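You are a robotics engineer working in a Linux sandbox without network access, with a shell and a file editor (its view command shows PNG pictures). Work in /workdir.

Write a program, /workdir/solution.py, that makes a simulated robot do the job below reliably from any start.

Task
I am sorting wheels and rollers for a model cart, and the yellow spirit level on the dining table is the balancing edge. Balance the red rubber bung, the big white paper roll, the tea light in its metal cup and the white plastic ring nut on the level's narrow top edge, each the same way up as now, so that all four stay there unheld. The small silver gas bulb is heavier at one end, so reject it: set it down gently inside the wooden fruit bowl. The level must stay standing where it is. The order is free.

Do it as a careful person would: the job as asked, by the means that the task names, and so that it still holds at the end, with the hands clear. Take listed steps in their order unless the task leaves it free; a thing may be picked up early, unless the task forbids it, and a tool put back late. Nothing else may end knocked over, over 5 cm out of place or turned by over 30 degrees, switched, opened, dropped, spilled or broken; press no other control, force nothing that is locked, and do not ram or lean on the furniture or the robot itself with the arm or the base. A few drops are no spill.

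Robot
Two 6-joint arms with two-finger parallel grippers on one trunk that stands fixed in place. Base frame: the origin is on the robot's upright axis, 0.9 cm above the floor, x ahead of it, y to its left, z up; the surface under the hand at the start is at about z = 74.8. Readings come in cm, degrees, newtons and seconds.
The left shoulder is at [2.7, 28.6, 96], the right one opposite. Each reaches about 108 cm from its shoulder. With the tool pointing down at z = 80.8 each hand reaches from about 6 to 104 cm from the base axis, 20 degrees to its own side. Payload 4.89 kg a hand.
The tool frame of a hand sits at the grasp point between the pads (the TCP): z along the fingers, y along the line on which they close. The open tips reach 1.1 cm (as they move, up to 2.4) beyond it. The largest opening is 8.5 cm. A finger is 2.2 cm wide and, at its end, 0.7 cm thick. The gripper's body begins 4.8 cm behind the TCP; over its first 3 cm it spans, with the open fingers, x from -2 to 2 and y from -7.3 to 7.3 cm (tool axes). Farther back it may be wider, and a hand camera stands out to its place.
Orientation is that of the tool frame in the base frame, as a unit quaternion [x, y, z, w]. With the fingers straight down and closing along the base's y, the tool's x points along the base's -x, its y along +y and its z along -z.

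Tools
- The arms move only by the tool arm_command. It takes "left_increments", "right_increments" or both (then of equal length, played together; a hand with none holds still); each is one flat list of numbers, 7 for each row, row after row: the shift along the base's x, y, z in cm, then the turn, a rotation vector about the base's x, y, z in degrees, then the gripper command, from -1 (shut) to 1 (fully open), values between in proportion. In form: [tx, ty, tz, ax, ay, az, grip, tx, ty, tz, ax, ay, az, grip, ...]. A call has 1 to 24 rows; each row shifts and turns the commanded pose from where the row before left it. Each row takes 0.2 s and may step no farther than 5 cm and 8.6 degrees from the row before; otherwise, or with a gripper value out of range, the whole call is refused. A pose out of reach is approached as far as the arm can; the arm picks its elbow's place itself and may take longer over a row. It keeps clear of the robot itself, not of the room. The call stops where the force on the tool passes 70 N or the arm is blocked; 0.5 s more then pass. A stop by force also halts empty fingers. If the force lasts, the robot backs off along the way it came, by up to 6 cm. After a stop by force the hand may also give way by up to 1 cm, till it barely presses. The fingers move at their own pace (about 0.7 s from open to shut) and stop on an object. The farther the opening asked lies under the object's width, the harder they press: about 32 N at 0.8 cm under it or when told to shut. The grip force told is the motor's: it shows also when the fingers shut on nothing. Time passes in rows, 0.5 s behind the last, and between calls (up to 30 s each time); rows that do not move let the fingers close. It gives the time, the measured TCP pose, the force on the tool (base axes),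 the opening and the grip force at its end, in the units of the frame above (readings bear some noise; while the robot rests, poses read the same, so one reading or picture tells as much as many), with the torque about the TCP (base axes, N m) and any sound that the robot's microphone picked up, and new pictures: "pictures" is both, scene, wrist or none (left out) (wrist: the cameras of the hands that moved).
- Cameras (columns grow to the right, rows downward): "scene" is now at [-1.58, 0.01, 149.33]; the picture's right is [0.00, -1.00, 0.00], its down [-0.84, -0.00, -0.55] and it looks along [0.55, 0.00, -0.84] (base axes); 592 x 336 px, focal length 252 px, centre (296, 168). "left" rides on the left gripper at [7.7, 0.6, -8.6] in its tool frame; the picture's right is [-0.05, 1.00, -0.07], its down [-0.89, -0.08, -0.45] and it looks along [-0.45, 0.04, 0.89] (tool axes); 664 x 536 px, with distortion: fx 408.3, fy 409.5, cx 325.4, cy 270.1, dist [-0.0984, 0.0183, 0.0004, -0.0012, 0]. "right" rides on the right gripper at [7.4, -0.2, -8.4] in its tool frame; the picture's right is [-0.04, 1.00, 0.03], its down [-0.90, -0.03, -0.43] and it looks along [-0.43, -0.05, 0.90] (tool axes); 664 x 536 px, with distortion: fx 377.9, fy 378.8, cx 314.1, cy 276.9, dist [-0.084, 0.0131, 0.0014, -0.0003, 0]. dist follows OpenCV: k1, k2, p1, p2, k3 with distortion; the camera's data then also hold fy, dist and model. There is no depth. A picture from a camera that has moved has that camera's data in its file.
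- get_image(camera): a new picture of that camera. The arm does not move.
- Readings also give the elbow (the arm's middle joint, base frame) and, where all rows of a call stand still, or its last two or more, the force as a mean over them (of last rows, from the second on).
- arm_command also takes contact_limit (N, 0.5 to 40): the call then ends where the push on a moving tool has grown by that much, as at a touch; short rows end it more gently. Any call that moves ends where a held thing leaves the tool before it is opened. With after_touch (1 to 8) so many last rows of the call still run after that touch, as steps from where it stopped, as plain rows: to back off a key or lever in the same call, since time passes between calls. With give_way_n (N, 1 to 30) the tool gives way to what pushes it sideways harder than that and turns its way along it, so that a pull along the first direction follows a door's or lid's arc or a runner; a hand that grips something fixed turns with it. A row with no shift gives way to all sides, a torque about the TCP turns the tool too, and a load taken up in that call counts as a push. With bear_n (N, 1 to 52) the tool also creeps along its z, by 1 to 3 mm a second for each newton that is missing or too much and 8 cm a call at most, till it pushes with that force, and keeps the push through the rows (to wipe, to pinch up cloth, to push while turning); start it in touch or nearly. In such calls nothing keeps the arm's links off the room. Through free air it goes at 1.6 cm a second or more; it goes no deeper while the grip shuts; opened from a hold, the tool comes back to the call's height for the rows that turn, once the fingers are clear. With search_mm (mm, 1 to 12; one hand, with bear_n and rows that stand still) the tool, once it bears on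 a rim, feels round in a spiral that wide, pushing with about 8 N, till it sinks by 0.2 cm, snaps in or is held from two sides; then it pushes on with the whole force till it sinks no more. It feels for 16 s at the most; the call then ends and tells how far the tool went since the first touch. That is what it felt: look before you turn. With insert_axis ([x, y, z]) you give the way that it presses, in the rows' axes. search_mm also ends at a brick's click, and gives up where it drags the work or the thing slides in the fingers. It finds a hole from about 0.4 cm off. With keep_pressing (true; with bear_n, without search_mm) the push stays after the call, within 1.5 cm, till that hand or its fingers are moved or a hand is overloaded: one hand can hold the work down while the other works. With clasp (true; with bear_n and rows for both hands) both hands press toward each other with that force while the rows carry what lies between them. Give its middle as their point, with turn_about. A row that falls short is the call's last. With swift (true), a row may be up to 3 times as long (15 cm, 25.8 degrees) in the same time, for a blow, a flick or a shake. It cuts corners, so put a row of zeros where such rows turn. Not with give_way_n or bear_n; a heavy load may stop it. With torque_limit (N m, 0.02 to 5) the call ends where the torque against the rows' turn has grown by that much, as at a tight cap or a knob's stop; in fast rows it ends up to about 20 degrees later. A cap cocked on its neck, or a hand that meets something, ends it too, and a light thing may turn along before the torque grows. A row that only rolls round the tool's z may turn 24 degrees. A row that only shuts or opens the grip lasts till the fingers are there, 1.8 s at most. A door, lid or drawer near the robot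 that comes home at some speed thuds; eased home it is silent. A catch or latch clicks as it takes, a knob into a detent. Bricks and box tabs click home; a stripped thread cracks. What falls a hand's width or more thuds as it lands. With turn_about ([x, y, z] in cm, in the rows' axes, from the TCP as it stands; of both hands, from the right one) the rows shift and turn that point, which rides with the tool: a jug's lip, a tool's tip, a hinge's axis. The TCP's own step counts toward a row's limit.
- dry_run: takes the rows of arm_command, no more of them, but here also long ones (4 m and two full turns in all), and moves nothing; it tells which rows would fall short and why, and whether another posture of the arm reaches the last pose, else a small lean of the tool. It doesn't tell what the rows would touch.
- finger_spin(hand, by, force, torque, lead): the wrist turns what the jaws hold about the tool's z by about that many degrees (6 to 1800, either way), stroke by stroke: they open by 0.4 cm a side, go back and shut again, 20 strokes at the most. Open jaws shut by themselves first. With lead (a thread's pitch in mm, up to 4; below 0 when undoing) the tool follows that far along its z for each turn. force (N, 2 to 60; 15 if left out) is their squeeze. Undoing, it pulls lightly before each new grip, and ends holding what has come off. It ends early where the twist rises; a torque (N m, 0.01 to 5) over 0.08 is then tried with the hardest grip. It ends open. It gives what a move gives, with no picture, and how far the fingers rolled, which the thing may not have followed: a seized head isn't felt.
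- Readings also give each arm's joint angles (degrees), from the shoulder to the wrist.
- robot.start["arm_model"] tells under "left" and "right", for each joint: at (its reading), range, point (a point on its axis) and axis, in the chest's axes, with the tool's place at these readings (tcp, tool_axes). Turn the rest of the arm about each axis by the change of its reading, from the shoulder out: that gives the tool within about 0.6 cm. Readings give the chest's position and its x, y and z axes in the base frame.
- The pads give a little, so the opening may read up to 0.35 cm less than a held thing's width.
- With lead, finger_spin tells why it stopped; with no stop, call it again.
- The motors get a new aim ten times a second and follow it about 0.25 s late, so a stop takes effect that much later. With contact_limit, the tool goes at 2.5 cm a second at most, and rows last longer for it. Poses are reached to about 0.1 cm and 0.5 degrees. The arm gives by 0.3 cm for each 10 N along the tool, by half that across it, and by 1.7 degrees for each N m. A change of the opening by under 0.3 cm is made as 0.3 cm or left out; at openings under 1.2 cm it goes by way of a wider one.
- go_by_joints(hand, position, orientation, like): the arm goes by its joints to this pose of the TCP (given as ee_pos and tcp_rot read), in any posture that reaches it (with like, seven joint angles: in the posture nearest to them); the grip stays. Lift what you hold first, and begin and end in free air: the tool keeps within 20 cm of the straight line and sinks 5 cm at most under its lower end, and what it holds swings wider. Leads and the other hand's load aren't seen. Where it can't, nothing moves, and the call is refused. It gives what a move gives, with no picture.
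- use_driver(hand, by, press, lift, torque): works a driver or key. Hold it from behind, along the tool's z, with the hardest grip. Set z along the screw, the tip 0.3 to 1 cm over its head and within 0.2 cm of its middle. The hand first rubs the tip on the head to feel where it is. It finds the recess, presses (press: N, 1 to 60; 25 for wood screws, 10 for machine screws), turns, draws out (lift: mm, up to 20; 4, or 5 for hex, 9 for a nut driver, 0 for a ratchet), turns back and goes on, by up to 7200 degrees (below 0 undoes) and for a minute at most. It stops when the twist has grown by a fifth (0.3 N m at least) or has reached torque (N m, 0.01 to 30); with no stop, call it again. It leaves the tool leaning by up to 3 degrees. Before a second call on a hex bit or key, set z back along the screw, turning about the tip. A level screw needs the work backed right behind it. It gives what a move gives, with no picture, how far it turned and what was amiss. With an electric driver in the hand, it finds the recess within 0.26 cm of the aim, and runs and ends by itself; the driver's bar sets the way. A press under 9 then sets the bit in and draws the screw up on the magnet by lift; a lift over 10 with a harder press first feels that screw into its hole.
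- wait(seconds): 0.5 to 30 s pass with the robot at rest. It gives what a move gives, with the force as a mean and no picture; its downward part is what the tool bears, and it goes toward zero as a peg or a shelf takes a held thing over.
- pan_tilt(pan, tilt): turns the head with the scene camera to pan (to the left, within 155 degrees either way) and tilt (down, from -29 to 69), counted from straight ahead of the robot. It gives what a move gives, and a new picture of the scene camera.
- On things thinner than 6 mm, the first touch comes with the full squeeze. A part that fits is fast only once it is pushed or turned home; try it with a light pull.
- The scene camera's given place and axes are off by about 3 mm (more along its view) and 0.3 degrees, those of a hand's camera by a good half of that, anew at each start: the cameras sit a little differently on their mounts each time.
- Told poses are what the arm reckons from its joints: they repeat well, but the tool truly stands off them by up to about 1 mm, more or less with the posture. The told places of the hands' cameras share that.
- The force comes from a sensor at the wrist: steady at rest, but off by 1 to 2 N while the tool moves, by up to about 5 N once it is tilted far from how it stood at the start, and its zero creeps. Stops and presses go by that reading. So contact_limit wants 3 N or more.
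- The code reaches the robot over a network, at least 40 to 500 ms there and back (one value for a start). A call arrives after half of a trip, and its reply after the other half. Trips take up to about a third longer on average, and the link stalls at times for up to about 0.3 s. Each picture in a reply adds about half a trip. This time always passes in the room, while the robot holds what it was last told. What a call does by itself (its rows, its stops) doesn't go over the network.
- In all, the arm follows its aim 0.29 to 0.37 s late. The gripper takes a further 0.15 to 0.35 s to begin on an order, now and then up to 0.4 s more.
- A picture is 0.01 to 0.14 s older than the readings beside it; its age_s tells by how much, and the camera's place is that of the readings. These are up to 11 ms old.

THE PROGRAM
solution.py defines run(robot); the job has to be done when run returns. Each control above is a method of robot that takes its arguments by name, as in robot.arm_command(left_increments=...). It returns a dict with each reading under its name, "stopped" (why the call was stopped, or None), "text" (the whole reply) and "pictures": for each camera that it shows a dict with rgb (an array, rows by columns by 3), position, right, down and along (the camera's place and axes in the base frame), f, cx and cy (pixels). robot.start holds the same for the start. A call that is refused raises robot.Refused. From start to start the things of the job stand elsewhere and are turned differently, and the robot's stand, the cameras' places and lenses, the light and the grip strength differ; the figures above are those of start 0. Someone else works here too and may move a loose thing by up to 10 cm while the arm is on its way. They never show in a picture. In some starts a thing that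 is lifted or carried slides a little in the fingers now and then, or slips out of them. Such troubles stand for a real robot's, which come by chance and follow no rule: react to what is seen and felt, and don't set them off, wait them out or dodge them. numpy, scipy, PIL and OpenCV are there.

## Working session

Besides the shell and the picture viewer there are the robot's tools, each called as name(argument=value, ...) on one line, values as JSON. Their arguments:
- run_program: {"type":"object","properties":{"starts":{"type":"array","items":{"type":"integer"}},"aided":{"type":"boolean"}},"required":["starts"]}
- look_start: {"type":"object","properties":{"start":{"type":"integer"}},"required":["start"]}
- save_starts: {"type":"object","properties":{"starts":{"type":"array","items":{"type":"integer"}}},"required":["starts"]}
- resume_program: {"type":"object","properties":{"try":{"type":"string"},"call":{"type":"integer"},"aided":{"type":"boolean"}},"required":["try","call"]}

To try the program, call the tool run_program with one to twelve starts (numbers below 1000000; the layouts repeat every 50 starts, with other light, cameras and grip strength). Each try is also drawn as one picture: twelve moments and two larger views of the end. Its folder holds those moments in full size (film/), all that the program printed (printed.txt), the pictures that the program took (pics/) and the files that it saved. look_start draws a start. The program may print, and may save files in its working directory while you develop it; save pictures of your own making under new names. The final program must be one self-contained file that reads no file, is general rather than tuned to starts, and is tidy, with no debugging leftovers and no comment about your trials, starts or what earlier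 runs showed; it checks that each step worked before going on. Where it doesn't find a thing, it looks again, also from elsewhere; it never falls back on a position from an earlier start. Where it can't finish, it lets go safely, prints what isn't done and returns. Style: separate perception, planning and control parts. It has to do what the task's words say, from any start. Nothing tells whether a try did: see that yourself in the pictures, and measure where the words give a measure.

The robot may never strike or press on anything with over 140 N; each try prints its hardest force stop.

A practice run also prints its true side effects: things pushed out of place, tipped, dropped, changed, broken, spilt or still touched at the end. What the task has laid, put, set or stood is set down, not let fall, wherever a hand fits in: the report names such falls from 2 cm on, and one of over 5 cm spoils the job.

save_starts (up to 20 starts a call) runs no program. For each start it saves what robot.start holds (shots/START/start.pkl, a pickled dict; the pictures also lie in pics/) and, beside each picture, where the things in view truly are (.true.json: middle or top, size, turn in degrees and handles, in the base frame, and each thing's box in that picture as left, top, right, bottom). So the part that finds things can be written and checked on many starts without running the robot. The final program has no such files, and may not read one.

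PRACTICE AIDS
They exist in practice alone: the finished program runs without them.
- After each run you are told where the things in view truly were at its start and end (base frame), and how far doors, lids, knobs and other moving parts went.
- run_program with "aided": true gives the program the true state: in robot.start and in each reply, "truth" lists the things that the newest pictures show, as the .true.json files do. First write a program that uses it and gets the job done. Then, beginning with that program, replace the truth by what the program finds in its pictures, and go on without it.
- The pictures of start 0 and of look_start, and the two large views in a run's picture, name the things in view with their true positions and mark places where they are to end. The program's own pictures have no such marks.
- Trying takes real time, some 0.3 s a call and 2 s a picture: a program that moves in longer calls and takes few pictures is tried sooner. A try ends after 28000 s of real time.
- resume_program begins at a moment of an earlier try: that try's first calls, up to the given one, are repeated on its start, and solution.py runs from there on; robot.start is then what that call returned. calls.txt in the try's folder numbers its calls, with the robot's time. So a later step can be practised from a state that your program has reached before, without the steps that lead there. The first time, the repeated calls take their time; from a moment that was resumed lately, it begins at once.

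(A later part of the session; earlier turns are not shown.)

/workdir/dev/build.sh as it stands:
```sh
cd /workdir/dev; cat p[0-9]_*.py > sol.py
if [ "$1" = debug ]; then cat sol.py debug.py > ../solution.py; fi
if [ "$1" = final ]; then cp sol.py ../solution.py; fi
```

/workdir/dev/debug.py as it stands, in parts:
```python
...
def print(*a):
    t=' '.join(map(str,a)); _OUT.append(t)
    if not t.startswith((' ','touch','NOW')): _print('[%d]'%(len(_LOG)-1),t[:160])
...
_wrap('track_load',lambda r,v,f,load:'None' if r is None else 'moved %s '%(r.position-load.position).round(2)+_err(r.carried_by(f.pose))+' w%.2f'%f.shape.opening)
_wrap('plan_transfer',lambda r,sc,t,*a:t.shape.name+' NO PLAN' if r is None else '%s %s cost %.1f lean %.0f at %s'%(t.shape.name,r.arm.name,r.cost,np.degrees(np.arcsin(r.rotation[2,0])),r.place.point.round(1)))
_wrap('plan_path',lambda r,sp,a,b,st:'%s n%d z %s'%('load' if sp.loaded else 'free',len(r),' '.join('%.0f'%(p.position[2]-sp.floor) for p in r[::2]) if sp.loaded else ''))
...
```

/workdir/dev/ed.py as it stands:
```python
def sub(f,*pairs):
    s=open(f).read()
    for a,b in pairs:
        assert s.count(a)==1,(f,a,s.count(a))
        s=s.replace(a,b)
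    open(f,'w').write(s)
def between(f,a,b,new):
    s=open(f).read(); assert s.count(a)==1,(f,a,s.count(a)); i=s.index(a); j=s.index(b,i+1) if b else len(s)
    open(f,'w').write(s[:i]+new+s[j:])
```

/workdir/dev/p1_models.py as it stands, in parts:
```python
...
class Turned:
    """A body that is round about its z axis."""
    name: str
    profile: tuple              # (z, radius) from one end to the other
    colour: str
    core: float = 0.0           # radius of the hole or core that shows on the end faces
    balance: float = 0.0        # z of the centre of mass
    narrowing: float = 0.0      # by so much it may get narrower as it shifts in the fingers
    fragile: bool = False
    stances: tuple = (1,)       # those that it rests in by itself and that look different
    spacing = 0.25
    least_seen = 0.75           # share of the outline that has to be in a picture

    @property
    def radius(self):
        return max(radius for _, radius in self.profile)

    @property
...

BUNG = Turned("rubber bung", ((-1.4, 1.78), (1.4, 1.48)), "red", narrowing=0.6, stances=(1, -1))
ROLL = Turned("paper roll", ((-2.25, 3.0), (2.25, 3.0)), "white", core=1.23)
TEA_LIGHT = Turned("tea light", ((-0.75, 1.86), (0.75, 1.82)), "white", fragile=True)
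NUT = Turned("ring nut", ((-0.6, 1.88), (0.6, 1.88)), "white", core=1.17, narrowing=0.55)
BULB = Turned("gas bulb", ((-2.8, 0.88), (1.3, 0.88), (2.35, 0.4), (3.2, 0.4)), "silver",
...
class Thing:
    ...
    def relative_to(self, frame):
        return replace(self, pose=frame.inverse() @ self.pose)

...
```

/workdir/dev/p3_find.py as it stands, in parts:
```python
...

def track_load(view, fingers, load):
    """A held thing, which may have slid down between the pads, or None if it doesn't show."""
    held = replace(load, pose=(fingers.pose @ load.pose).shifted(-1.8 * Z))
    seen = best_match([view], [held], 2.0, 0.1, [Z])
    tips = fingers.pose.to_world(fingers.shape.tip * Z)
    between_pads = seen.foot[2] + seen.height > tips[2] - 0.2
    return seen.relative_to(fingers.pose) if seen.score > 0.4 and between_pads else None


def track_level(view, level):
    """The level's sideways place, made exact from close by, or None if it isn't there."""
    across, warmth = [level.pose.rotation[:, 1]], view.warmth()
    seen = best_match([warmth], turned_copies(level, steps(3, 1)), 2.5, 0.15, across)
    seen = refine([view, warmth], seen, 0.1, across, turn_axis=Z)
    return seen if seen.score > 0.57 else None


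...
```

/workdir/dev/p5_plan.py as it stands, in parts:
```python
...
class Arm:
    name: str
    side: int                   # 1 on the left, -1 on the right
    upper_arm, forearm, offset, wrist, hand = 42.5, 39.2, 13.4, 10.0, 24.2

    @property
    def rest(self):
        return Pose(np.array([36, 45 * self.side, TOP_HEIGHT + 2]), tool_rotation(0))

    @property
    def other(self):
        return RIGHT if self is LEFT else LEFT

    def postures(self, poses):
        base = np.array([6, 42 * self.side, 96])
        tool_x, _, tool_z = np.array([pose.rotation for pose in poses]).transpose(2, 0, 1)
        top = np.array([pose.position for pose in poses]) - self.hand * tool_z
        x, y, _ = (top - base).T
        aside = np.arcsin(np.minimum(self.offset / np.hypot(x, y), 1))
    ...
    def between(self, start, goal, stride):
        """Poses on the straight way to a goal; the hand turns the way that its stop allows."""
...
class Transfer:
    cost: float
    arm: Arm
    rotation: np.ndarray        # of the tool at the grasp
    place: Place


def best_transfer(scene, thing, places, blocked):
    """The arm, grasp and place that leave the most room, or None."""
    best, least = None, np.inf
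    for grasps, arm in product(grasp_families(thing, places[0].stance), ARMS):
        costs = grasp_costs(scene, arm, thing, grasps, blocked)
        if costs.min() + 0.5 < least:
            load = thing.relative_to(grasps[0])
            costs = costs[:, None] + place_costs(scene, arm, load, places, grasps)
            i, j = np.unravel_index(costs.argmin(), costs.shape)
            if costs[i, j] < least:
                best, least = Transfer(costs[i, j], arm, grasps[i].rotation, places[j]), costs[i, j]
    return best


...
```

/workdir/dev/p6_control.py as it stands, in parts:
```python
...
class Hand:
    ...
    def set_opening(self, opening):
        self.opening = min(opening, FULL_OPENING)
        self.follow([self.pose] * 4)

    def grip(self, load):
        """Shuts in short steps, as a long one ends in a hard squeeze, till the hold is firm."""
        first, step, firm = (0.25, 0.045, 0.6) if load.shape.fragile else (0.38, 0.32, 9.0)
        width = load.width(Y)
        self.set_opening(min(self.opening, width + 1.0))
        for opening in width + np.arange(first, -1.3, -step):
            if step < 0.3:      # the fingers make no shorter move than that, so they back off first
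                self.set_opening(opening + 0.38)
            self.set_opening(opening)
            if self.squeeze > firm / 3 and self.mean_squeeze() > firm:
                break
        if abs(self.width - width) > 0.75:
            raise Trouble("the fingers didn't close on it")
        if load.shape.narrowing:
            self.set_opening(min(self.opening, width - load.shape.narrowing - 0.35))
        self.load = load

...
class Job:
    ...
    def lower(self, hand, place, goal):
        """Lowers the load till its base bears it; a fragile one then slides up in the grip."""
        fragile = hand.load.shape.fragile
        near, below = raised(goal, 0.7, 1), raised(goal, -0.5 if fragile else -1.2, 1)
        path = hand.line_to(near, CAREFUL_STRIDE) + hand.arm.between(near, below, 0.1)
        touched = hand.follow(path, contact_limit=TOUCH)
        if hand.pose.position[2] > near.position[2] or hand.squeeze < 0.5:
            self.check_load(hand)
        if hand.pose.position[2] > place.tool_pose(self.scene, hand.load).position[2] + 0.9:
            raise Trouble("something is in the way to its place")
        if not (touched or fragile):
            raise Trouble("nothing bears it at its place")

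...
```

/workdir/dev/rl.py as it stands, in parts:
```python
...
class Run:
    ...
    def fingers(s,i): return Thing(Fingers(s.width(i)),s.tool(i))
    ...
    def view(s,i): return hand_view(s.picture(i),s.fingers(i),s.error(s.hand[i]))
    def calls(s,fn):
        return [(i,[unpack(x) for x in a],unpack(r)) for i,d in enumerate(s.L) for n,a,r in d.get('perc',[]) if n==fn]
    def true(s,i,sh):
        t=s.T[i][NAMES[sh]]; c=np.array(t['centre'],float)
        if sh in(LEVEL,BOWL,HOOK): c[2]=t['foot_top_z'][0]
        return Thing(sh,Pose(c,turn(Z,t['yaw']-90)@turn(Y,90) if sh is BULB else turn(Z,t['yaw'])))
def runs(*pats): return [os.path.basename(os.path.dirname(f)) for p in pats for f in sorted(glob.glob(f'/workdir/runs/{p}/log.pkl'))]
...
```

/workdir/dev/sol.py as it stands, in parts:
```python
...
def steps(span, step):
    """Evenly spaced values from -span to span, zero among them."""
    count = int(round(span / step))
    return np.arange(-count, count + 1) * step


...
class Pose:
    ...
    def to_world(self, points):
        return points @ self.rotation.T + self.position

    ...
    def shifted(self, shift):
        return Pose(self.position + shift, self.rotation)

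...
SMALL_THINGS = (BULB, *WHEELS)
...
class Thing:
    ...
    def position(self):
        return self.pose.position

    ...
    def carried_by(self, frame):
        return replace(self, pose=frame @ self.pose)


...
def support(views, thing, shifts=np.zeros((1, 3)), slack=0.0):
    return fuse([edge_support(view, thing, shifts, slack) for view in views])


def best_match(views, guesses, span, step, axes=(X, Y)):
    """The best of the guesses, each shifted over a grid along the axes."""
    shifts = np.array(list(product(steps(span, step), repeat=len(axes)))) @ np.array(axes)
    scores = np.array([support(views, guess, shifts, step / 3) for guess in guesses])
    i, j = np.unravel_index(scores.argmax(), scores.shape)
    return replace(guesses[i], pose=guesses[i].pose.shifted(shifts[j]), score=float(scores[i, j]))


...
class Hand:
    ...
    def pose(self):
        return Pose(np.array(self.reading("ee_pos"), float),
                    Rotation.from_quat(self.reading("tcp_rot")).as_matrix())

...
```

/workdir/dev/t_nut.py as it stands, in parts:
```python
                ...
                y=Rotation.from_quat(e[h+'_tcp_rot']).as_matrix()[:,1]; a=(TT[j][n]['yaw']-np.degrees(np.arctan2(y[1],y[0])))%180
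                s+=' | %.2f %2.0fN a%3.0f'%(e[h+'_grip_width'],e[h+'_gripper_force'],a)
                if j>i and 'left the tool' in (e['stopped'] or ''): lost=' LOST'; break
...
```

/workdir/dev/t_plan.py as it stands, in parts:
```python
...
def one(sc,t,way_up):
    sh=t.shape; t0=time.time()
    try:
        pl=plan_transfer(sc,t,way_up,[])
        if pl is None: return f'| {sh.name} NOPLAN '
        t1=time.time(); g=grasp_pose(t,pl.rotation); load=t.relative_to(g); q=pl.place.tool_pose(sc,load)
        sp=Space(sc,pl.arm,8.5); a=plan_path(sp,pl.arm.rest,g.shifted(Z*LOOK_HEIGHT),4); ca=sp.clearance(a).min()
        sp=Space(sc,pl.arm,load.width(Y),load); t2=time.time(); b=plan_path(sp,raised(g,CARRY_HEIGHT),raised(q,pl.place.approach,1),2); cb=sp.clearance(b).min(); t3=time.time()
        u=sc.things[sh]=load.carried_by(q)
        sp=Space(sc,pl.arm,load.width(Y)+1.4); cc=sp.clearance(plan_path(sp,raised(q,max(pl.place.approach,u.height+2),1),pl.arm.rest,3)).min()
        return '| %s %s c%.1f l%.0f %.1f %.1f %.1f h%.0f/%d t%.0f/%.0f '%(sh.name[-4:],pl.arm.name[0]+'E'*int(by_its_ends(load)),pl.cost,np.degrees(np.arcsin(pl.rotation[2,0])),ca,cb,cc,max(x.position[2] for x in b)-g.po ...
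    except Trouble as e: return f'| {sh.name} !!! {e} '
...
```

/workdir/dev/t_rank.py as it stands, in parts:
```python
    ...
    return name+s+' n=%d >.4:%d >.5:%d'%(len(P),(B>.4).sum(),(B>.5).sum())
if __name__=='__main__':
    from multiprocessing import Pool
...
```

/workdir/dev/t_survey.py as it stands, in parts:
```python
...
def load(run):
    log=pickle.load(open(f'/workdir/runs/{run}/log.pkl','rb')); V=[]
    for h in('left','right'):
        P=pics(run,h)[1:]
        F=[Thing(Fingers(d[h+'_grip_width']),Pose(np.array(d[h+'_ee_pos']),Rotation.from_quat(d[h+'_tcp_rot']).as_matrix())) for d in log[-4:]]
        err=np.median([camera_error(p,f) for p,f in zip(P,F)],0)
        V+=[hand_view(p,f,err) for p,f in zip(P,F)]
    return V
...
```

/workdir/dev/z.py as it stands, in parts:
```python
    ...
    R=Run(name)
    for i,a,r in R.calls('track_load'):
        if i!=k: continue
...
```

View /tmp/a.png

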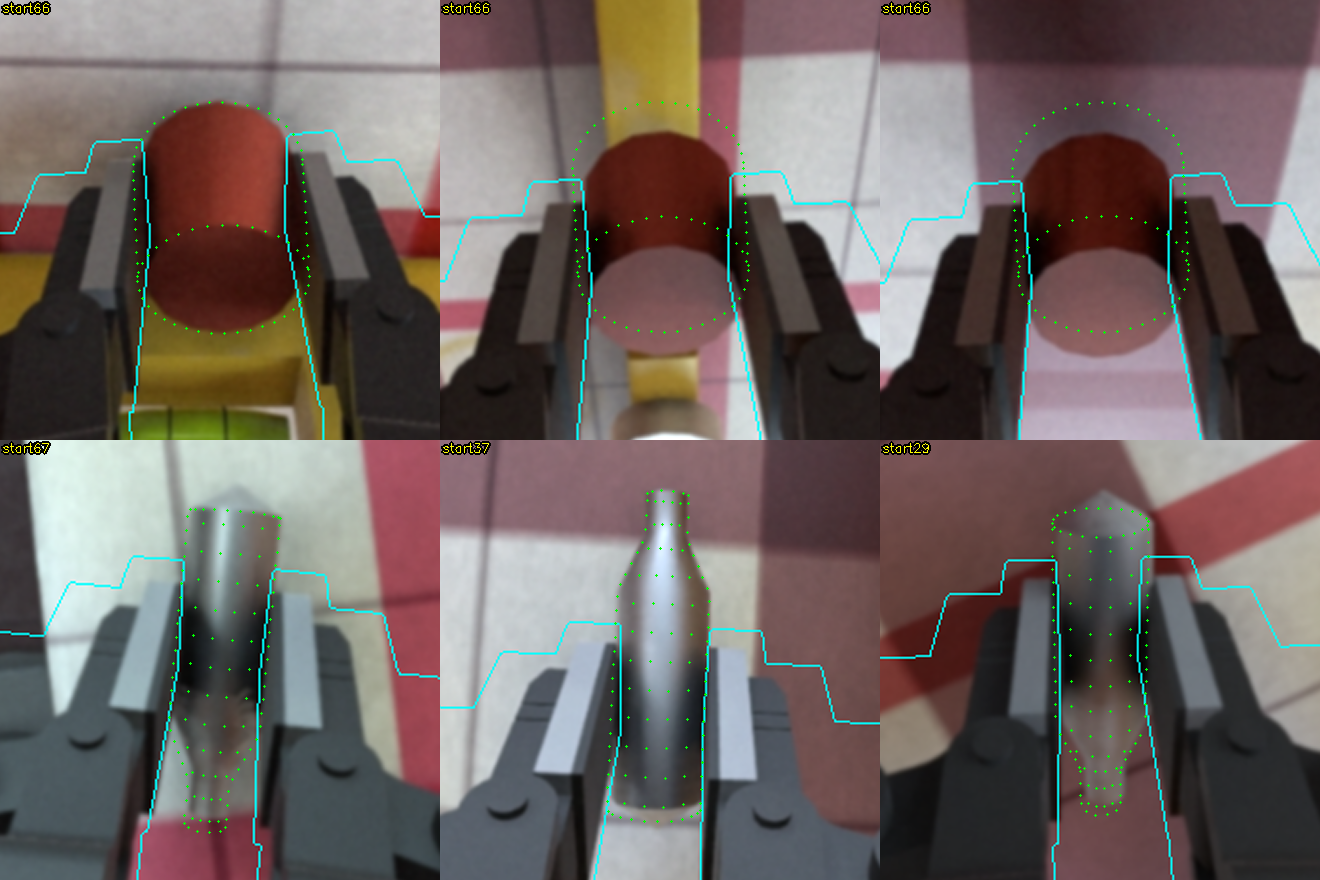

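```bash
cd /workdir/dev; cat > t_load.py <<'E'
from rl import *
def v1(view,f,load):
    held = replace(load, pose=(f.pose @ load.pose).shifted(-1.8 * Z))
    return best_match([view], [held], 2.0, 0.1, [Z])
def mk(side,prior):
    def v(view,f,load):
        held=load.carried_by(f.pose); tips=f.pose.to_world(f.shape.tip*Z)
        drops=tips[2]-held.position[2]+steps(held.height/2+.2,.1)
        shifts=np.array(list(product(drops,steps(side,.1))))@[Z,np.cross(Z,f.pose.rotation[:,1])]
        s=support([view],held,shifts); k=(s-prior*np.linalg.norm(shifts,axis=1)).argmax()
        return replace(held,pose=held.pose.shifted(shifts[k]),score=s[k])
    return v
V={'old':v1,'1d':mk(0,0),'1dp':mk(0,.08),'2d':mk(.8,0),'2dp':mk(.8,.08),'2dpp':mk(.8,.14)}
def one(name):
    R=Run(name); out=[]; last=-9
    for i,a,r in R.calls('track_load'):
        if 'take' in R.L[i]['stack'] or i-last>8: load=a[2]
        last=i; f=R.fingers(i); v=R.view(i); tr=R.true(i,load.shape)
        ok=np.linalg.norm(tr.position-f.position)<4.2 and (load.shape.fragile or R.L[i][R.hand[i]+'_gripper_force']>2.5)
        for k,fn in V.items():
            seen=fn(v,f,load); out.append((load.shape.name,ok,seen.score,(seen.position-tr.position).round(2),name,i,k,np.linalg.norm(tr.position-load.carried_by(f.pose).position)))
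    return out
if __name__=='__main__':
    from multiprocessing import Pool
    O=sum(Pool(2).map(one,runs(*sys.argv[1:])),[])
    for sh in SMALL_THINGS:
        print(sh.name)
        for k in V:
            T=[o for o in O if o[0]==sh.name and o[1] and o[6]==k]; z=np.sort([o[3][2] for o in T])
            print('  %5s'%k,len(T),'min',np.round(sorted(o[2] for o in T)[:3],2),'false',np.round(sorted(o[2] for o in O if o[0]==sh.name and not o[1] and o[6]==k)[::-1][:3],2),'z',z[:3],z[-3:],'sd %.2f'%z.std(),'slid',[float(o[3][2]) for o in T if o[7]>.7])
E
python t_load.py '013*' '014*' '015*' '016*' '018*'
```

```text
gas bulb
    old 95 min [0.4  0.43 0.46] false [0.57 0.54 0.27] z [-1.3  -0.83 -0.76] [0.24 0.28 0.39] sd 0.23 slid []
     1d 95 min [0.39 0.42 0.46] false [0.57 0.54 0.17] z [-1.17 -0.75 -0.68] [0.49 0.61 0.72] sd 0.27 slid []
    1dp 95 min [0.39 0.42 0.46] false [0.57 0.52 0.15] z [-0.5  -0.43 -0.35] [0.25 0.32 0.49] sd 0.17 slid []
     2d 95 min [0.39 0.48 0.5 ] false [0.59 0.57 0.2 ] z [-1.76 -1.17 -1.01] [-0.09 -0.01  0.13] sd 0.24 slid []
    2dp 95 min [0.39 0.48 0.48] false [0.59 0.51 0.17] z [-0.54 -0.47 -0.43] [0.05 0.09 0.13] sd 0.13 slid []
   2dpp 95 min [0.39 0.46 0.46] false [0.58 0.48 0.15] z [-0.43 -0.43 -0.42] [0.17 0.18 0.22] sd 0.15 slid []
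ring nut
    old 95 min [0.59 0.62 0.64] false [0.75 0.42 0.37] z [-0.32 -0.3  -0.27] [0.22 0.25 0.27] sd 0.13 slid []
     1d 95 min [0.63 0.63 0.64] false [0.75 0.42 0.29] z [-0.29 -0.29 -0.28] [0.24 0.26 0.32] sd 0.13 slid []
    1dp 95 min [0.63 0.63 0.64] false [0.75 0.42 0.29] z [-0.29 -0.29 -0.27] [0.22 0.24 0.26] sd 0.13 slid []
     2d 95 min [0.63 0.63 0.65] false [0.75 0.46 0.3 ] z [-0.32 -0.27 -0.27] [0.14 0.14 0.22] sd 0.11 slid []
    2dp 95 min [0.63 0.63 0.63] false [0.75 0.46 0.3 ] z [-0.29 -0.27 -0.27] [0.13 0.14 0.14] sd 0.10 slid []
   2dpp 95 min [0.63 0.63 0.63] false [0.75 0.45 0.3 ] z [-0.29 -0.27 -0.27] [0.17 0.17 0.17] sd 0.11 slid []
tea light
    old 91 min [0.52 0.56 0.56] false [] z [-0.47 -0.38 -0.34] [0.24 0.26 0.27] sd 0.14 slid [-0.47]
     1d 91 min [0.55 0.56 0.59] false [] z [-0.37 -0.35 -0.32] [0.18 0.24 0.3 ] sd 0.13 slid [-0.32]
    1dp 91 min [0.55 0.56 0.59] false [] z [-0.37 -0.35 -0.32] [0.18 0.24 0.3 ] sd 0.13 slid [-0.32]
     2d 91 min [0.58 0.58 0.59] false [] z [-0.47 -0.46 -0.43] [0.05 0.18 0.2 ] sd 0.13 slid [-0.42]
    2dp 91 min [0.56 0.57 0.59] false [] z [-0.42 -0.37 -0.35] [0.1  0.12 0.18] sd 0.11 slid [-0.42]
   2dpp 91 min [0.55 0.55 0.59] false [] z [-0.42 -0.37 -0.35] [0.14 0.18 0.18] sd 0.13 slid [-0.42]
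rubber bung
    old 102 min [0.39 0.4  0.42] false [0.86 0.31 0.27] z [-2.25 -2.19 -2.16] [0.19 0.21 0.22] sd 0.48 slid [0.22, -0.02, -2.19, -2.25, -2.15, -2.14, -2.16]
     1d 102 min [0.3  0.31 0.31] false [0.71 0.3  0.24] z [-0.43 -0.36 -0.34] [0.82 0.83 0.88] sd 0.22 slid [0.27, -0.0, 0.88, 0.82, 0.82, 0.83, 0.61]
    1dp 102 min [0.3  0.31 0.31] false [0.71 0.3  0.24] z [-0.34 -0.29 -0.27] [0.88 0.92 0.93] sd 0.22 slid [0.27, -0.0, 0.88, 0.82, 0.92, 0.93, 0.61]
     2d 102 min [0.51 0.51 0.53] false [0.81 0.3  0.3 ] z [-0.86 -0.8  -0.77] [-0.03 -0.01  0.07] sd 0.18 slid [0.07, -0.3, -0.12, -0.08, -0.08, -0.07, -0.09]
    2dp 102 min [0.5  0.51 0.53] false [0.81 0.29 0.29] z [-0.53 -0.51 -0.5 ] [0.04 0.09 0.17] sd 0.14 slid [0.17, -0.3, -0.12, -0.08, -0.08, -0.07, -0.09]
   2dpp 102 min [0.49 0.5  0.5 ] false [0.81 0.29 0.24] z [-0.41 -0.39 -0.38] [0.09 0.17 0.17] sd 0.12 slid [0.17, -0.3, -0.12, -0.08, -0.08, -0.07, 0.01]
paper roll
    old 94 min [0.54 0.58 0.59] false [0.23 0.2 ] z [-0.27 -0.26 -0.24] [0.17 0.18 0.19] sd 0.10 slid [-0.0]
     1d 94 min [0.53 0.59 0.59] false [0.22 0.21] z [-0.3  -0.25 -0.22] [0.13 0.15 0.15] sd 0.10 slid [0.02]
    1dp 94 min [0.53 0.59 0.59] false [0.2  0.18] z [-0.3  -0.25 -0.22] [0.13 0.15 0.15] sd 0.10 slid [0.02]
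     2d 94 min [0.55 0.61 0.63] false [0.22 0.22] z [-0.41 -0.36 -0.34] [-0.04 -0.03 -0.02] sd 0.09 slid [-0.08]
    2dp 94 min [0.55 0.61 0.63] false [0.2  0.18] z [-0.34 -0.33 -0.33] [-0.   -0.    0.05] sd 0.08 slid [-0.08]
   2dpp 94 min [0.55 0.61 0.62] false [0.2  0.18] z [-0.3  -0.25 -0.23] [0.02 0.03 0.05] sd 0.07 slid [-0.08]
```

```bash
cd /workdir/dev; python - <<'E'
from ed import *
between('p3_find.py','def track_load','def track_level','''def track_load(view, fingers, load):
    """A held thing, which may have slid along the pads, or None if it doesn't show there."""
    held, tool = load.carried_by(fingers.pose), fingers.pose
    to_tips = tool.to_world(fingers.shape.tip * Z) - held.position
    slides = product(to_tips[2] + steps(held.height / 2 + 0.2, 0.1), steps(0.8, 0.1))
    shifts = np.array(list(slides)) @ [Z, np.cross(Z, tool.rotation[:, 1])]
    scores = support([view], held, shifts)
    best = np.argmax(scores - 0.14 * np.linalg.norm(shifts, axis=1))
    seen = replace(held, pose=held.pose.shifted(shifts[best]), score=float(scores[best]))
    return seen.relative_to(tool) if seen.score > 0.38 else None


''')
sub('p1_models.py',
("""    narrowing: float = 0.0      # by so much it may get narrower as it shifts in the fingers
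    fragile: bool = False
""","""    squeeze: float = 9.0        # newtons that make a firm hold
"""),
("""    @property
    def radius(self):""","""    @property
    def fragile(self):
        return self.squeeze < 2

    @property
    def radius(self):"""),
("narrowing=0.6","squeeze=16"),("narrowing=0.55","squeeze=20"),("fragile=True","squeeze=0.6"))
sub('p6_control.py',
("""        first, step, firm = (0.25, 0.045, 0.6) if load.shape.fragile else (0.38, 0.32, 9.0)
        width = load.width(Y)
""","""        first, step = (0.25, 0.045) if load.shape.fragile else (0.38, 0.32)
        width, firm = load.width(Y), load.shape.squeeze
"""),
("""        if load.shape.narrowing:
            self.set_opening(min(self.opening, width - load.shape.narrowing - 0.35))
""",""),
("-0.5 if fragile else -1.2","-0.6 if fragile else -1.4"))
sub('p5_plan.py',("    cost: float\n",""),("Transfer(costs[i, j], arm,","Transfer(arm,"))
sub('debug.py',("%s %s cost %.1f lean","%s %s lean"),("r.arm.name,r.cost,","r.arm.name,"))
sub('t_plan.py',("pl.cost,","0,"))
E
sh build.sh debug; cat > z.py <<'E'
from rl import *
R=Run('018_start66')
for i,a,r in R.calls('track_load'):
    f=R.fingers(i); s=track_load(R.view(i),f,a[2]); print(i,s.shape.name,round(s.score,2),(s.carried_by(f.pose).position-R.true(i,s.shape).position).round(2))
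E
python z.py
```

```text
37 gas bulb 0.48 [0.04 0.1  0.05]
39 gas bulb 0.61 [-0.    0.05  0.02]
57 ring nut 0.79 [-0.02  0.09 -0.02]
59 ring nut 0.81 [ 0.04  0.1  -0.02]
88 tea light 0.71 [-0.07  0.03  0.08]
90 tea light 0.73 [-0.03  0.06  0.05]
108 rubber bung 0.54 [ 0.2   0.1  -0.17]
110 rubber bung 0.61 [ 0.03  0.15 -0.12]
112 rubber bung 0.58 [-0.04  0.12 -0.08]
113 rubber bung 0.58 [-0.04  0.12 -0.08]
115 rubber bung 0.68 [-0.04  0.12 -0.07]
117 rubber bung 0.61 [-0.06  0.03  0.01]
158 rubber bung 0.57 [ 0.04 -0.17 -0.11]
160 rubber bung 0.56 [ 0.09 -0.15 -0.12]
175 paper roll 0.8 [-0.02 -0.1  -0.1 ]
178 paper roll 0.81 [-0.06 -0.09 -0.13]
```

```bash
cd /workdir/dev; python - <<'E'
from ed import *
sub('p3_find.py',("""    to_tips = tool.to_world(fingers.shape.tip * Z) - held.position
    slides = product(to_tips[2] + steps(held.height / 2 + 0.2, 0.1), steps(0.8, 0.1))""","""    to_tips = tool.to_world((fingers.shape.tip - 0.2) * Z) - held.position
    slides = product(to_tips[2] + steps(held.height / 2 + 0.4, 0.1), steps(0.8, 0.1))"""))
E
sh build.sh debug; python z.py | head -8
```

```text
37 gas bulb 0.48 [0.04 0.1  0.05]
39 gas bulb 0.61 [-0.    0.05  0.01]
57 ring nut 0.79 [-0.02  0.09 -0.02]
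59 ring nut 0.81 [ 0.04  0.1  -0.02]
88 tea light 0.71 [-0.07  0.03  0.08]
90 tea light 0.73 [-0.03  0.06  0.05]
108 rubber bung 0.54 [ 0.2   0.1  -0.17]
110 rubber bung 0.61 [ 0.03  0.15 -0.12]
```

run_program(starts=[66,72,74,75,78,79,80,82,85,86,87,126], aided=true)

```text
start 66: the program ran to its end; ended at 599 s after 241 calls; force stops 0; side effects: none; picture: runs/019_start66/film.png
truly, at the start (base frame, cm): rubber bung middle [71.2, -13.6, 77.3], turned 11.0 degrees; spirit level middle [76.5, -14.3, 78.5], turned -94.0 degrees; new tag roll middle [55.4, 12.2, 78.1], turned 126.0 degrees; tea light middle [67.9, 0.5, 76.6], turned -97.0 degrees; tap back nut middle [65.0, -18.6, 76.5], turned -139.0 degrees; gas bulb middle [51.0, 26.4, 76.8], turned 131.0 degrees; fruit bowl top [79.4, 35.6, 77.1], turned -63.0 degrees; fruit bowl middle [79.4, 35.6, 94.2], turned -63.0 degrees
truly, at the end (base frame, cm): rubber bung middle [76.2, -20.8, 82.5], turned 96.0 degrees; spirit level middle [76.5, -14.3, 78.5], turned -94.0 degrees; new tag roll middle [75.1, -32.1, 83.3], turned 114.0 degrees; tea light middle [77.6, 3.7, 81.8], turned -131.0 degrees; tap back nut middle [77.0, -8.0, 81.7], turned 164.0 degrees; gas bulb middle [76.1, 33.7, 78.0], turned 110.0 degrees; fruit bowl top [79.4, 35.6, 77.1], turned -63.0 degrees
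[38] Looking again: gas bulb: stopped in row 9 (left hand): the held thing left the tool
[96] Looking again: ring nut: stopped in row 12 (left hand): the held thing left the tool
[241] Done: the four wheels stand on the level and the bulb lies in the bowl.
[241] The ring nut fell on the way and may have turned over unseen.

start 72: the program ran to its end; ended at 441 s after 188 calls; force stops 0; side effects: none; picture: runs/019_start72/film.png
truly, at the start (base frame, cm): rubber bung middle [33.6, 3.8, 77.0], turned 27.0 degrees; spirit level middle [67.6, -24.3, 78.2], turned -96.0 degrees; new tag roll middle [62.7, -4.3, 77.9], turned -108.0 degrees; tea light middle [58.3, -28.8, 76.4], turned 76.0 degrees; tap back nut middle [53.5, -44.2, 76.2], turned 104.0 degrees; gas bulb middle [43.3, 4.3, 76.5], turned -67.0 degrees; fruit bowl top [58.1, 30.4, 76.8], turned -6.0 degrees; fruit bowl middle [58.1, 30.4, 94.0], turned -6.0 degrees; comb middle [87.0, -9.0, 75.9], turned 17.0 degrees
truly, at the end (base frame, cm): rubber bung middle [68.4, -17.8, 82.2], turned 31.0 degrees; spirit level middle [67.6, -24.3, 78.2], turned -96.0 degrees; new tag roll middle [69.5, -6.4, 83.1], turned -24.0 degrees; tea light middle [67.0, -30.3, 81.6], turned 129.0 degrees; tap back nut middle [65.7, -42.1, 81.4], turned 107.0 degrees; gas bulb middle [56.2, 27.0, 77.7], turned -50.0 degrees; fruit bowl top [58.1, 30.4, 76.8], turned -6.0 degrees
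[30] Looking again: gas bulb: it doesn't rest where and as it did
[188] Done: the four wheels stand on the level and the bulb lies in the bowl.

start 74: the program ran to its end; ended at 423 s after 191 calls; force stops 0; side effects: none; picture: runs/019_start74/film.png
truly, at the start (base frame, cm): rubber bung middle [45.4, 18.3, 76.1], turned -88.0 degrees; spirit level middle [75.8, -13.3, 77.3], turned -95.0 degrees; new tag roll middle [52.3, 3.3, 77.0], turned -5.0 degrees; tea light middle [67.0, -33.4, 75.5], turned -146.0 degrees; tap back nut middle [68.6, -23.8, 75.3], turned -81.0 degrees; gas bulb middle [66.7, 10.8, 75.6], turned -37.0 degrees; fruit bowl top [78.6, 39.9, 75.9], turned -46.0 degrees; fruit bowl middle [78.6, 39.9, 93.0], turned -46.0 degrees; comb middle [97.8, 9.1, 75.0], turned -73.0 degrees; lip balm middle [97.3, -38.5, 76.2], turned -94.0 degrees
truly, at the end (base frame, cm): rubber bung middle [77.3, 5.1, 81.3], turned -62.0 degrees; spirit level middle [75.8, -13.3, 77.3], turned -95.0 degrees; new tag roll middle [76.3, -7.1, 82.2], turned -10.0 degrees; tea light middle [74.3, -31.4, 80.7], turned -87.0 degrees; tap back nut middle [75.3, -19.5, 80.5], turned 4.0 degrees; gas bulb middle [76.9, 36.3, 76.8], turned 149.0 degrees; fruit bowl top [78.6, 39.9, 75.9], turned -46.0 degrees
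[68] Looking again: tea light: it doesn't rest where and as it did
[191] Done: the four wheels stand on the level and the bulb lies in the bowl.

start 75: the program ran to its end; ended at 427 s after 199 calls; force stops 0; side effects: none; picture: runs/019_start75/film.png
truly, at the start (base frame, cm): rubber bung middle [46.1, -10.6, 76.8], turned -74.0 degrees; spirit level middle [67.1, -28.1, 78.0], turned 89.0 degrees; new tag roll middle [66.0, 0.3, 77.6], turned -62.0 degrees; tea light middle [38.5, -27.5, 76.1], turned 113.0 degrees; tap back nut middle [48.3, -44.7, 76.0], turned -136.0 degrees; gas bulb middle [45.7, 5.7, 76.3], turned 175.0 degrees; fruit bowl top [62.0, 30.3, 76.6], turned -24.0 degrees; comb middle [84.5, 0.4, 75.7], turned 23.0 degrees; fruit bowl middle [62.0, 30.3, 93.7], turned -24.0 degrees; lip balm middle [89.3, -52.0, 76.9], turned -129.0 degrees
truly, at the end (base frame, cm): rubber bung middle [67.3, -10.1, 82.0], turned -75.0 degrees; spirit level middle [67.1, -28.1, 78.0], turned 89.0 degrees; new tag roll middle [67.0, -34.2, 82.8], turned -63.0 degrees; tea light middle [67.2, -21.8, 81.3], turned 113.0 degrees; tap back nut middle [66.8, -46.3, 81.2], turned -137.0 degrees; gas bulb middle [60.9, 28.4, 77.4], turned 150.0 degrees; fruit bowl top [62.0, 30.3, 76.6], turned -24.0 degrees
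[32] Looking again: gas bulb: it doesn't rest where and as it did
[199] Done: the four wheels stand on the level and the bulb lies in the bowl.

start 78: the program ran to its end; ended at 360 s after 157 calls; force stops 0; side effects: none; picture: runs/019_start78/film.png
truly, at the start (base frame, cm): rubber bung middle [55.6, -12.5, 76.6], turned 108.0 degrees; spirit level middle [73.1, -7.7, 77.8], turned 105.0 degrees; new tag roll middle [53.5, 18.1, 77.4], turned 142.0 degrees; tea light middle [46.1, -3.0, 75.9], turned 146.0 degrees; tap back nut middle [60.6, -45.1, 75.8], turned -168.0 degrees; gas bulb middle [61.0, 10.2, 76.1], turned 55.0 degrees; fruit bowl top [60.3, 45.9, 76.4], turned -67.0 degrees; fruit bowl middle [60.3, 45.9, 93.5], turned -67.0 degrees; comb middle [88.3, 17.0, 75.5], turned -29.0 degrees
truly, at the end (base frame, cm): rubber bung middle [74.7, -14.0, 81.8], turned 113.0 degrees; spirit level middle [73.1, -7.7, 77.8], turned 105.0 degrees; new tag roll middle [68.4, 9.6, 82.6], turned 147.0 degrees; tea light middle [71.6, -1.9, 81.1], turned 150.0 degrees; tap back nut middle [77.9, -25.4, 81.0], turned -163.0 degrees; gas bulb middle [56.4, 43.9, 77.2], turned 130.0 degrees; fruit bowl top [60.3, 45.9, 76.4], turned -67.0 degrees
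[157] Done: the four wheels stand on the level and the bulb lies in the bowl.

start 79: the program ran to its end; ended at 367 s after 175 calls; force stops 0; side effects: none; picture: runs/019_start79/film.png
truly, at the start (base frame, cm): rubber bung middle [49.0, -20.8, 77.8], turned 48.0 degrees; spirit level middle [65.9, -8.7, 79.0], turned 85.0 degrees; new tag roll middle [54.1, 7.6, 78.6], turned 176.0 degrees; tea light middle [54.1, -46.1, 77.1], turned 55.0 degrees; tap back nut middle [56.5, -27.6, 77.0], turned -89.0 degrees; gas bulb middle [41.5, 9.4, 77.3], turned 59.0 degrees; fruit bowl top [63.2, 35.9, 77.6], turned -164.0 degrees; fruit bowl middle [63.2, 35.9, 94.7], turned -164.0 degrees
truly, at the end (base frame, cm): rubber bung middle [66.4, -2.2, 83.0], turned 44.0 degrees; spirit level middle [65.9, -8.7, 79.0], turned 85.0 degrees; new tag roll middle [67.3, 9.1, 83.8], turned 171.0 degrees; tea light middle [65.5, -15.2, 82.3], turned 51.0 degrees; tap back nut middle [64.5, -26.8, 82.2], turned -154.0 degrees; gas bulb middle [63.4, 39.7, 78.4], turned 169.0 degrees; fruit bowl top [63.2, 35.9, 77.6], turned -164.0 degrees
[175] Done: the four wheels stand on the level and the bulb lies in the bowl.

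start 80: the program ran to its end; ended at 367 s after 167 calls; force stops 0; side effects: none; picture: runs/019_start80/film.png
truly, at the start (base frame, cm): rubber bung middle [34.5, 8.6, 76.8], turned 128.0 degrees; spirit level middle [71.9, -8.2, 78.0], turned -87.0 degrees; new tag roll middle [44.5, -9.1, 77.6], turned -179.0 degrees; tea light middle [63.8, -5.8, 76.1], turned -27.0 degrees; tap back nut middle [46.1, -36.9, 76.0], turned 53.0 degrees; gas bulb middle [53.7, 20.5, 76.3], turned -69.0 degrees; fruit bowl top [52.7, 49.5, 76.6], turned 64.0 degrees; fruit bowl middle [52.7, 49.5, 93.7], turned 64.0 degrees; comb middle [84.3, 9.5, 75.7], turned -74.0 degrees
truly, at the end (base frame, cm): rubber bung middle [70.8, 9.6, 82.0], turned 131.0 degrees; spirit level middle [71.9, -8.2, 78.0], turned -87.0 degrees; new tag roll middle [72.3, -14.3, 82.8], turned -173.0 degrees; tea light middle [71.5, -1.8, 81.3], turned 36.0 degrees; tap back nut middle [72.9, -26.2, 81.2], turned 56.0 degrees; gas bulb middle [50.5, 46.0, 77.5], turned -170.0 degrees; fruit bowl top [52.7, 49.5, 76.6], turned 64.0 degrees
[167] Done: the four wheels stand on the level and the bulb lies in the bowl.

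start 82: the program ran to its end; ended at 534 s after 246 calls; force stops 0; side effects: none; picture: runs/019_start82/film.png
truly, at the start (base frame, cm): rubber bung middle [50.4, 3.7, 76.6], turned 158.0 degrees; spirit level middle [71.0, 2.2, 77.8], turned -81.0 degrees; new tag roll middle [39.6, -4.9, 77.4], turned -91.0 degrees; tea light middle [62.5, -17.2, 75.9], turned -74.0 degrees; tap back nut middle [76.9, -28.1, 75.8], turned 146.0 degrees; gas bulb middle [55.0, 20.7, 76.1], turned 62.0 degrees; fruit bowl top [69.1, 47.0, 76.4], turned -42.0 degrees; fruit bowl middle [69.1, 47.0, 93.5], turned -42.0 degrees; comb middle [83.3, 21.6, 75.5], turned -21.0 degrees; lip balm middle [100.9, -29.5, 76.7], turned -64.0 degrees
truly, at the end (base frame, cm): rubber bung middle [68.2, 20.2, 81.8], turned -163.0 degrees; spirit level middle [71.0, 2.2, 77.8], turned -81.0 degrees; new tag roll middle [70.0, 8.6, 82.6], turned -90.0 degrees; tea light middle [72.0, -4.3, 81.1], turned -86.0 degrees; tap back nut middle [73.8, -15.9, 81.0], turned 144.0 degrees; gas bulb middle [67.2, 43.0, 77.2], turned 150.0 degrees; fruit bowl top [69.1, 47.0, 76.4], turned -42.0 degrees
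[118] Looking again: rubber bung: stopped in row 14 (left hand): the held thing left the tool
[246] Done: the four wheels stand on the level and the bulb lies in the bowl.

start 85: the program ran to its end; ended at 418 s after 157 calls; force stops 0; side effects: none; picture: runs/019_start85/film.png
truly, at the start (base frame, cm): rubber bung middle [40.0, -7.9, 77.3], turned -91.0 degrees; spirit level middle [74.7, -24.4, 78.5], turned -96.0 degrees; new tag roll middle [49.8, -32.7, 78.2], turned 82.0 degrees; tea light middle [46.7, -43.8, 76.7], turned 161.0 degrees; tap back nut middle [38.2, -47.5, 76.5], turned 38.0 degrees; gas bulb middle [54.4, -0.6, 76.8], turned -11.0 degrees; fruit bowl top [78.7, 29.5, 77.1], turned -73.0 degrees; fruit bowl middle [78.7, 29.5, 94.3], turned -73.0 degrees; comb middle [88.8, -5.1, 76.2], turned -40.0 degrees; lip balm middle [94.7, -48.7, 77.4], turned -148.0 degrees
truly, at the end (base frame, cm): rubber bung middle [76.6, -6.7, 82.5], turned -87.0 degrees; spirit level middle [74.7, -24.4, 78.5], turned -96.0 degrees; new tag roll middle [75.5, -17.9, 83.4], turned 85.0 degrees; tea light middle [74.0, -30.8, 81.9], turned 165.0 degrees; tap back nut middle [72.7, -42.2, 81.7], turned 22.0 degrees; gas bulb middle [74.8, 29.1, 78.0], turned -110.0 degrees; fruit bowl top [78.7, 29.5, 77.1], turned -73.0 degrees
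[157] Done: the four wheels stand on the level and the bulb lies in the bowl.

start 86: the program ran to its end; ended at 379 s after 162 calls; force stops 0; side effects: none; picture: runs/019_start86/film.png
truly, at the start (base frame, cm): rubber bung middle [62.0, 2.1, 76.6], turned 121.0 degrees; spirit level middle [66.6, -26.9, 77.8], turned 91.0 degrees; new tag roll middle [41.0, -10.3, 77.4], turned -20.0 degrees; tea light middle [39.4, -34.9, 75.9], turned -20.0 degrees; tap back nut middle [52.0, -16.7, 75.8], turned -114.0 degrees; gas bulb middle [47.6, 9.4, 76.1], turned 163.0 degrees; fruit bowl top [50.3, 41.1, 76.4], turned 62.0 degrees; comb middle [86.2, 12.9, 75.5], turned 14.0 degrees; fruit bowl middle [50.3, 41.1, 93.5], turned 62.0 degrees; lip balm middle [89.3, -29.7, 76.7], turned -69.0 degrees
truly, at the end (base frame, cm): rubber bung middle [66.1, -9.1, 81.8], turned 122.0 degrees; spirit level middle [66.6, -26.9, 77.8], turned 91.0 degrees; new tag roll middle [66.8, -44.8, 82.6], turned -19.0 degrees; tea light middle [66.7, -33.5, 81.1], turned -19.0 degrees; tap back nut middle [66.5, -20.8, 81.0], turned -112.0 degrees; gas bulb middle [52.6, 37.8, 77.2], turned -170.0 degrees; fruit bowl top [50.3, 41.1, 76.4], turned 62.0 degrees
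[162] Done: the four wheels stand on the level and the bulb lies in the bowl.

start 87: the program ran to its end; ended at 360 s after 166 calls; force stops 0; side effects: none; picture: runs/019_start87/film.png
truly, at the start (base frame, cm): rubber bung middle [44.7, -15.0, 77.5], turned 157.0 degrees; spirit level middle [69.1, -16.3, 78.7], turned -95.0 degrees; new tag roll middle [33.6, -10.7, 78.4], turned -139.0 degrees; tea light middle [49.2, -19.2, 76.9], turned -1.0 degrees; tap back nut middle [58.6, -51.2, 76.7], turned 51.0 degrees; gas bulb middle [40.8, 14.9, 77.0], turned -64.0 degrees; fruit bowl top [69.8, 35.3, 77.3], turned -74.0 degrees; fruit bowl middle [69.8, 35.3, 94.5], turned -74.0 degrees; comb middle [86.8, 9.1, 76.4], turned -17.0 degrees; lip balm middle [86.9, -38.7, 77.6], turned -48.0 degrees
truly, at the end (base frame, cm): rubber bung middle [69.6, -9.7, 82.7], turned 153.0 degrees; spirit level middle [69.1, -16.3, 78.7], turned -95.0 degrees; new tag roll middle [70.6, 1.6, 83.6], turned -137.0 degrees; tea light middle [68.5, -22.7, 82.1], turned -36.0 degrees; tap back nut middle [67.6, -34.2, 81.9], turned 46.0 degrees; gas bulb middle [66.3, 35.4, 78.2], turned -110.0 degrees; fruit bowl top [69.8, 35.3, 77.3], turned -74.0 degrees
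[166] Done: the four wheels stand on the level and the bulb lies in the bowl.

start 126: the program ran to its end; ended at 546 s after 246 calls; force stops 0; side effects: none; picture: runs/019_start126/film.png
truly, at the start (base frame, cm): rubber bung middle [66.7, -5.3, 76.5], turned 178.0 degrees; spirit level middle [71.8, -1.5, 77.7], turned -83.0 degrees; new tag roll middle [42.1, 0.5, 77.3], turned -31.0 degrees; tea light middle [56.3, -36.7, 75.8], turned -7.0 degrees; tap back nut middle [46.9, -43.6, 75.7], turned -20.0 degrees; gas bulb middle [40.8, 18.5, 76.0], turned -101.0 degrees; fruit bowl top [49.2, 52.5, 76.3], turned -121.0 degrees; comb middle [89.0, 24.2, 75.4], turned -45.0 degrees; fruit bowl middle [49.2, 52.5, 93.4], turned -121.0 degrees
truly, at the end (base frame, cm): rubber bung middle [71.1, 5.0, 81.7], turned -165.0 degrees; spirit level middle [71.8, -1.5, 77.7], turned -83.0 degrees; new tag roll middle [69.8, 16.5, 82.5], turned -39.0 degrees; tea light middle [72.6, -8.0, 81.0], turned -10.0 degrees; tap back nut middle [73.9, -19.5, 80.9], turned -24.0 degrees; gas bulb middle [46.9, 55.7, 77.1], turned 10.0 degrees; fruit bowl top [49.2, 52.5, 76.3], turned -121.0 degrees
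[122] Looking again: rubber bung: stopped in row 7 (left hand): the held thing left the tool
[177] Looking again: paper roll: it doesn't rest where and as it did
[246] Done: the four wheels stand on the level and the bulb lies in the bowl.
```

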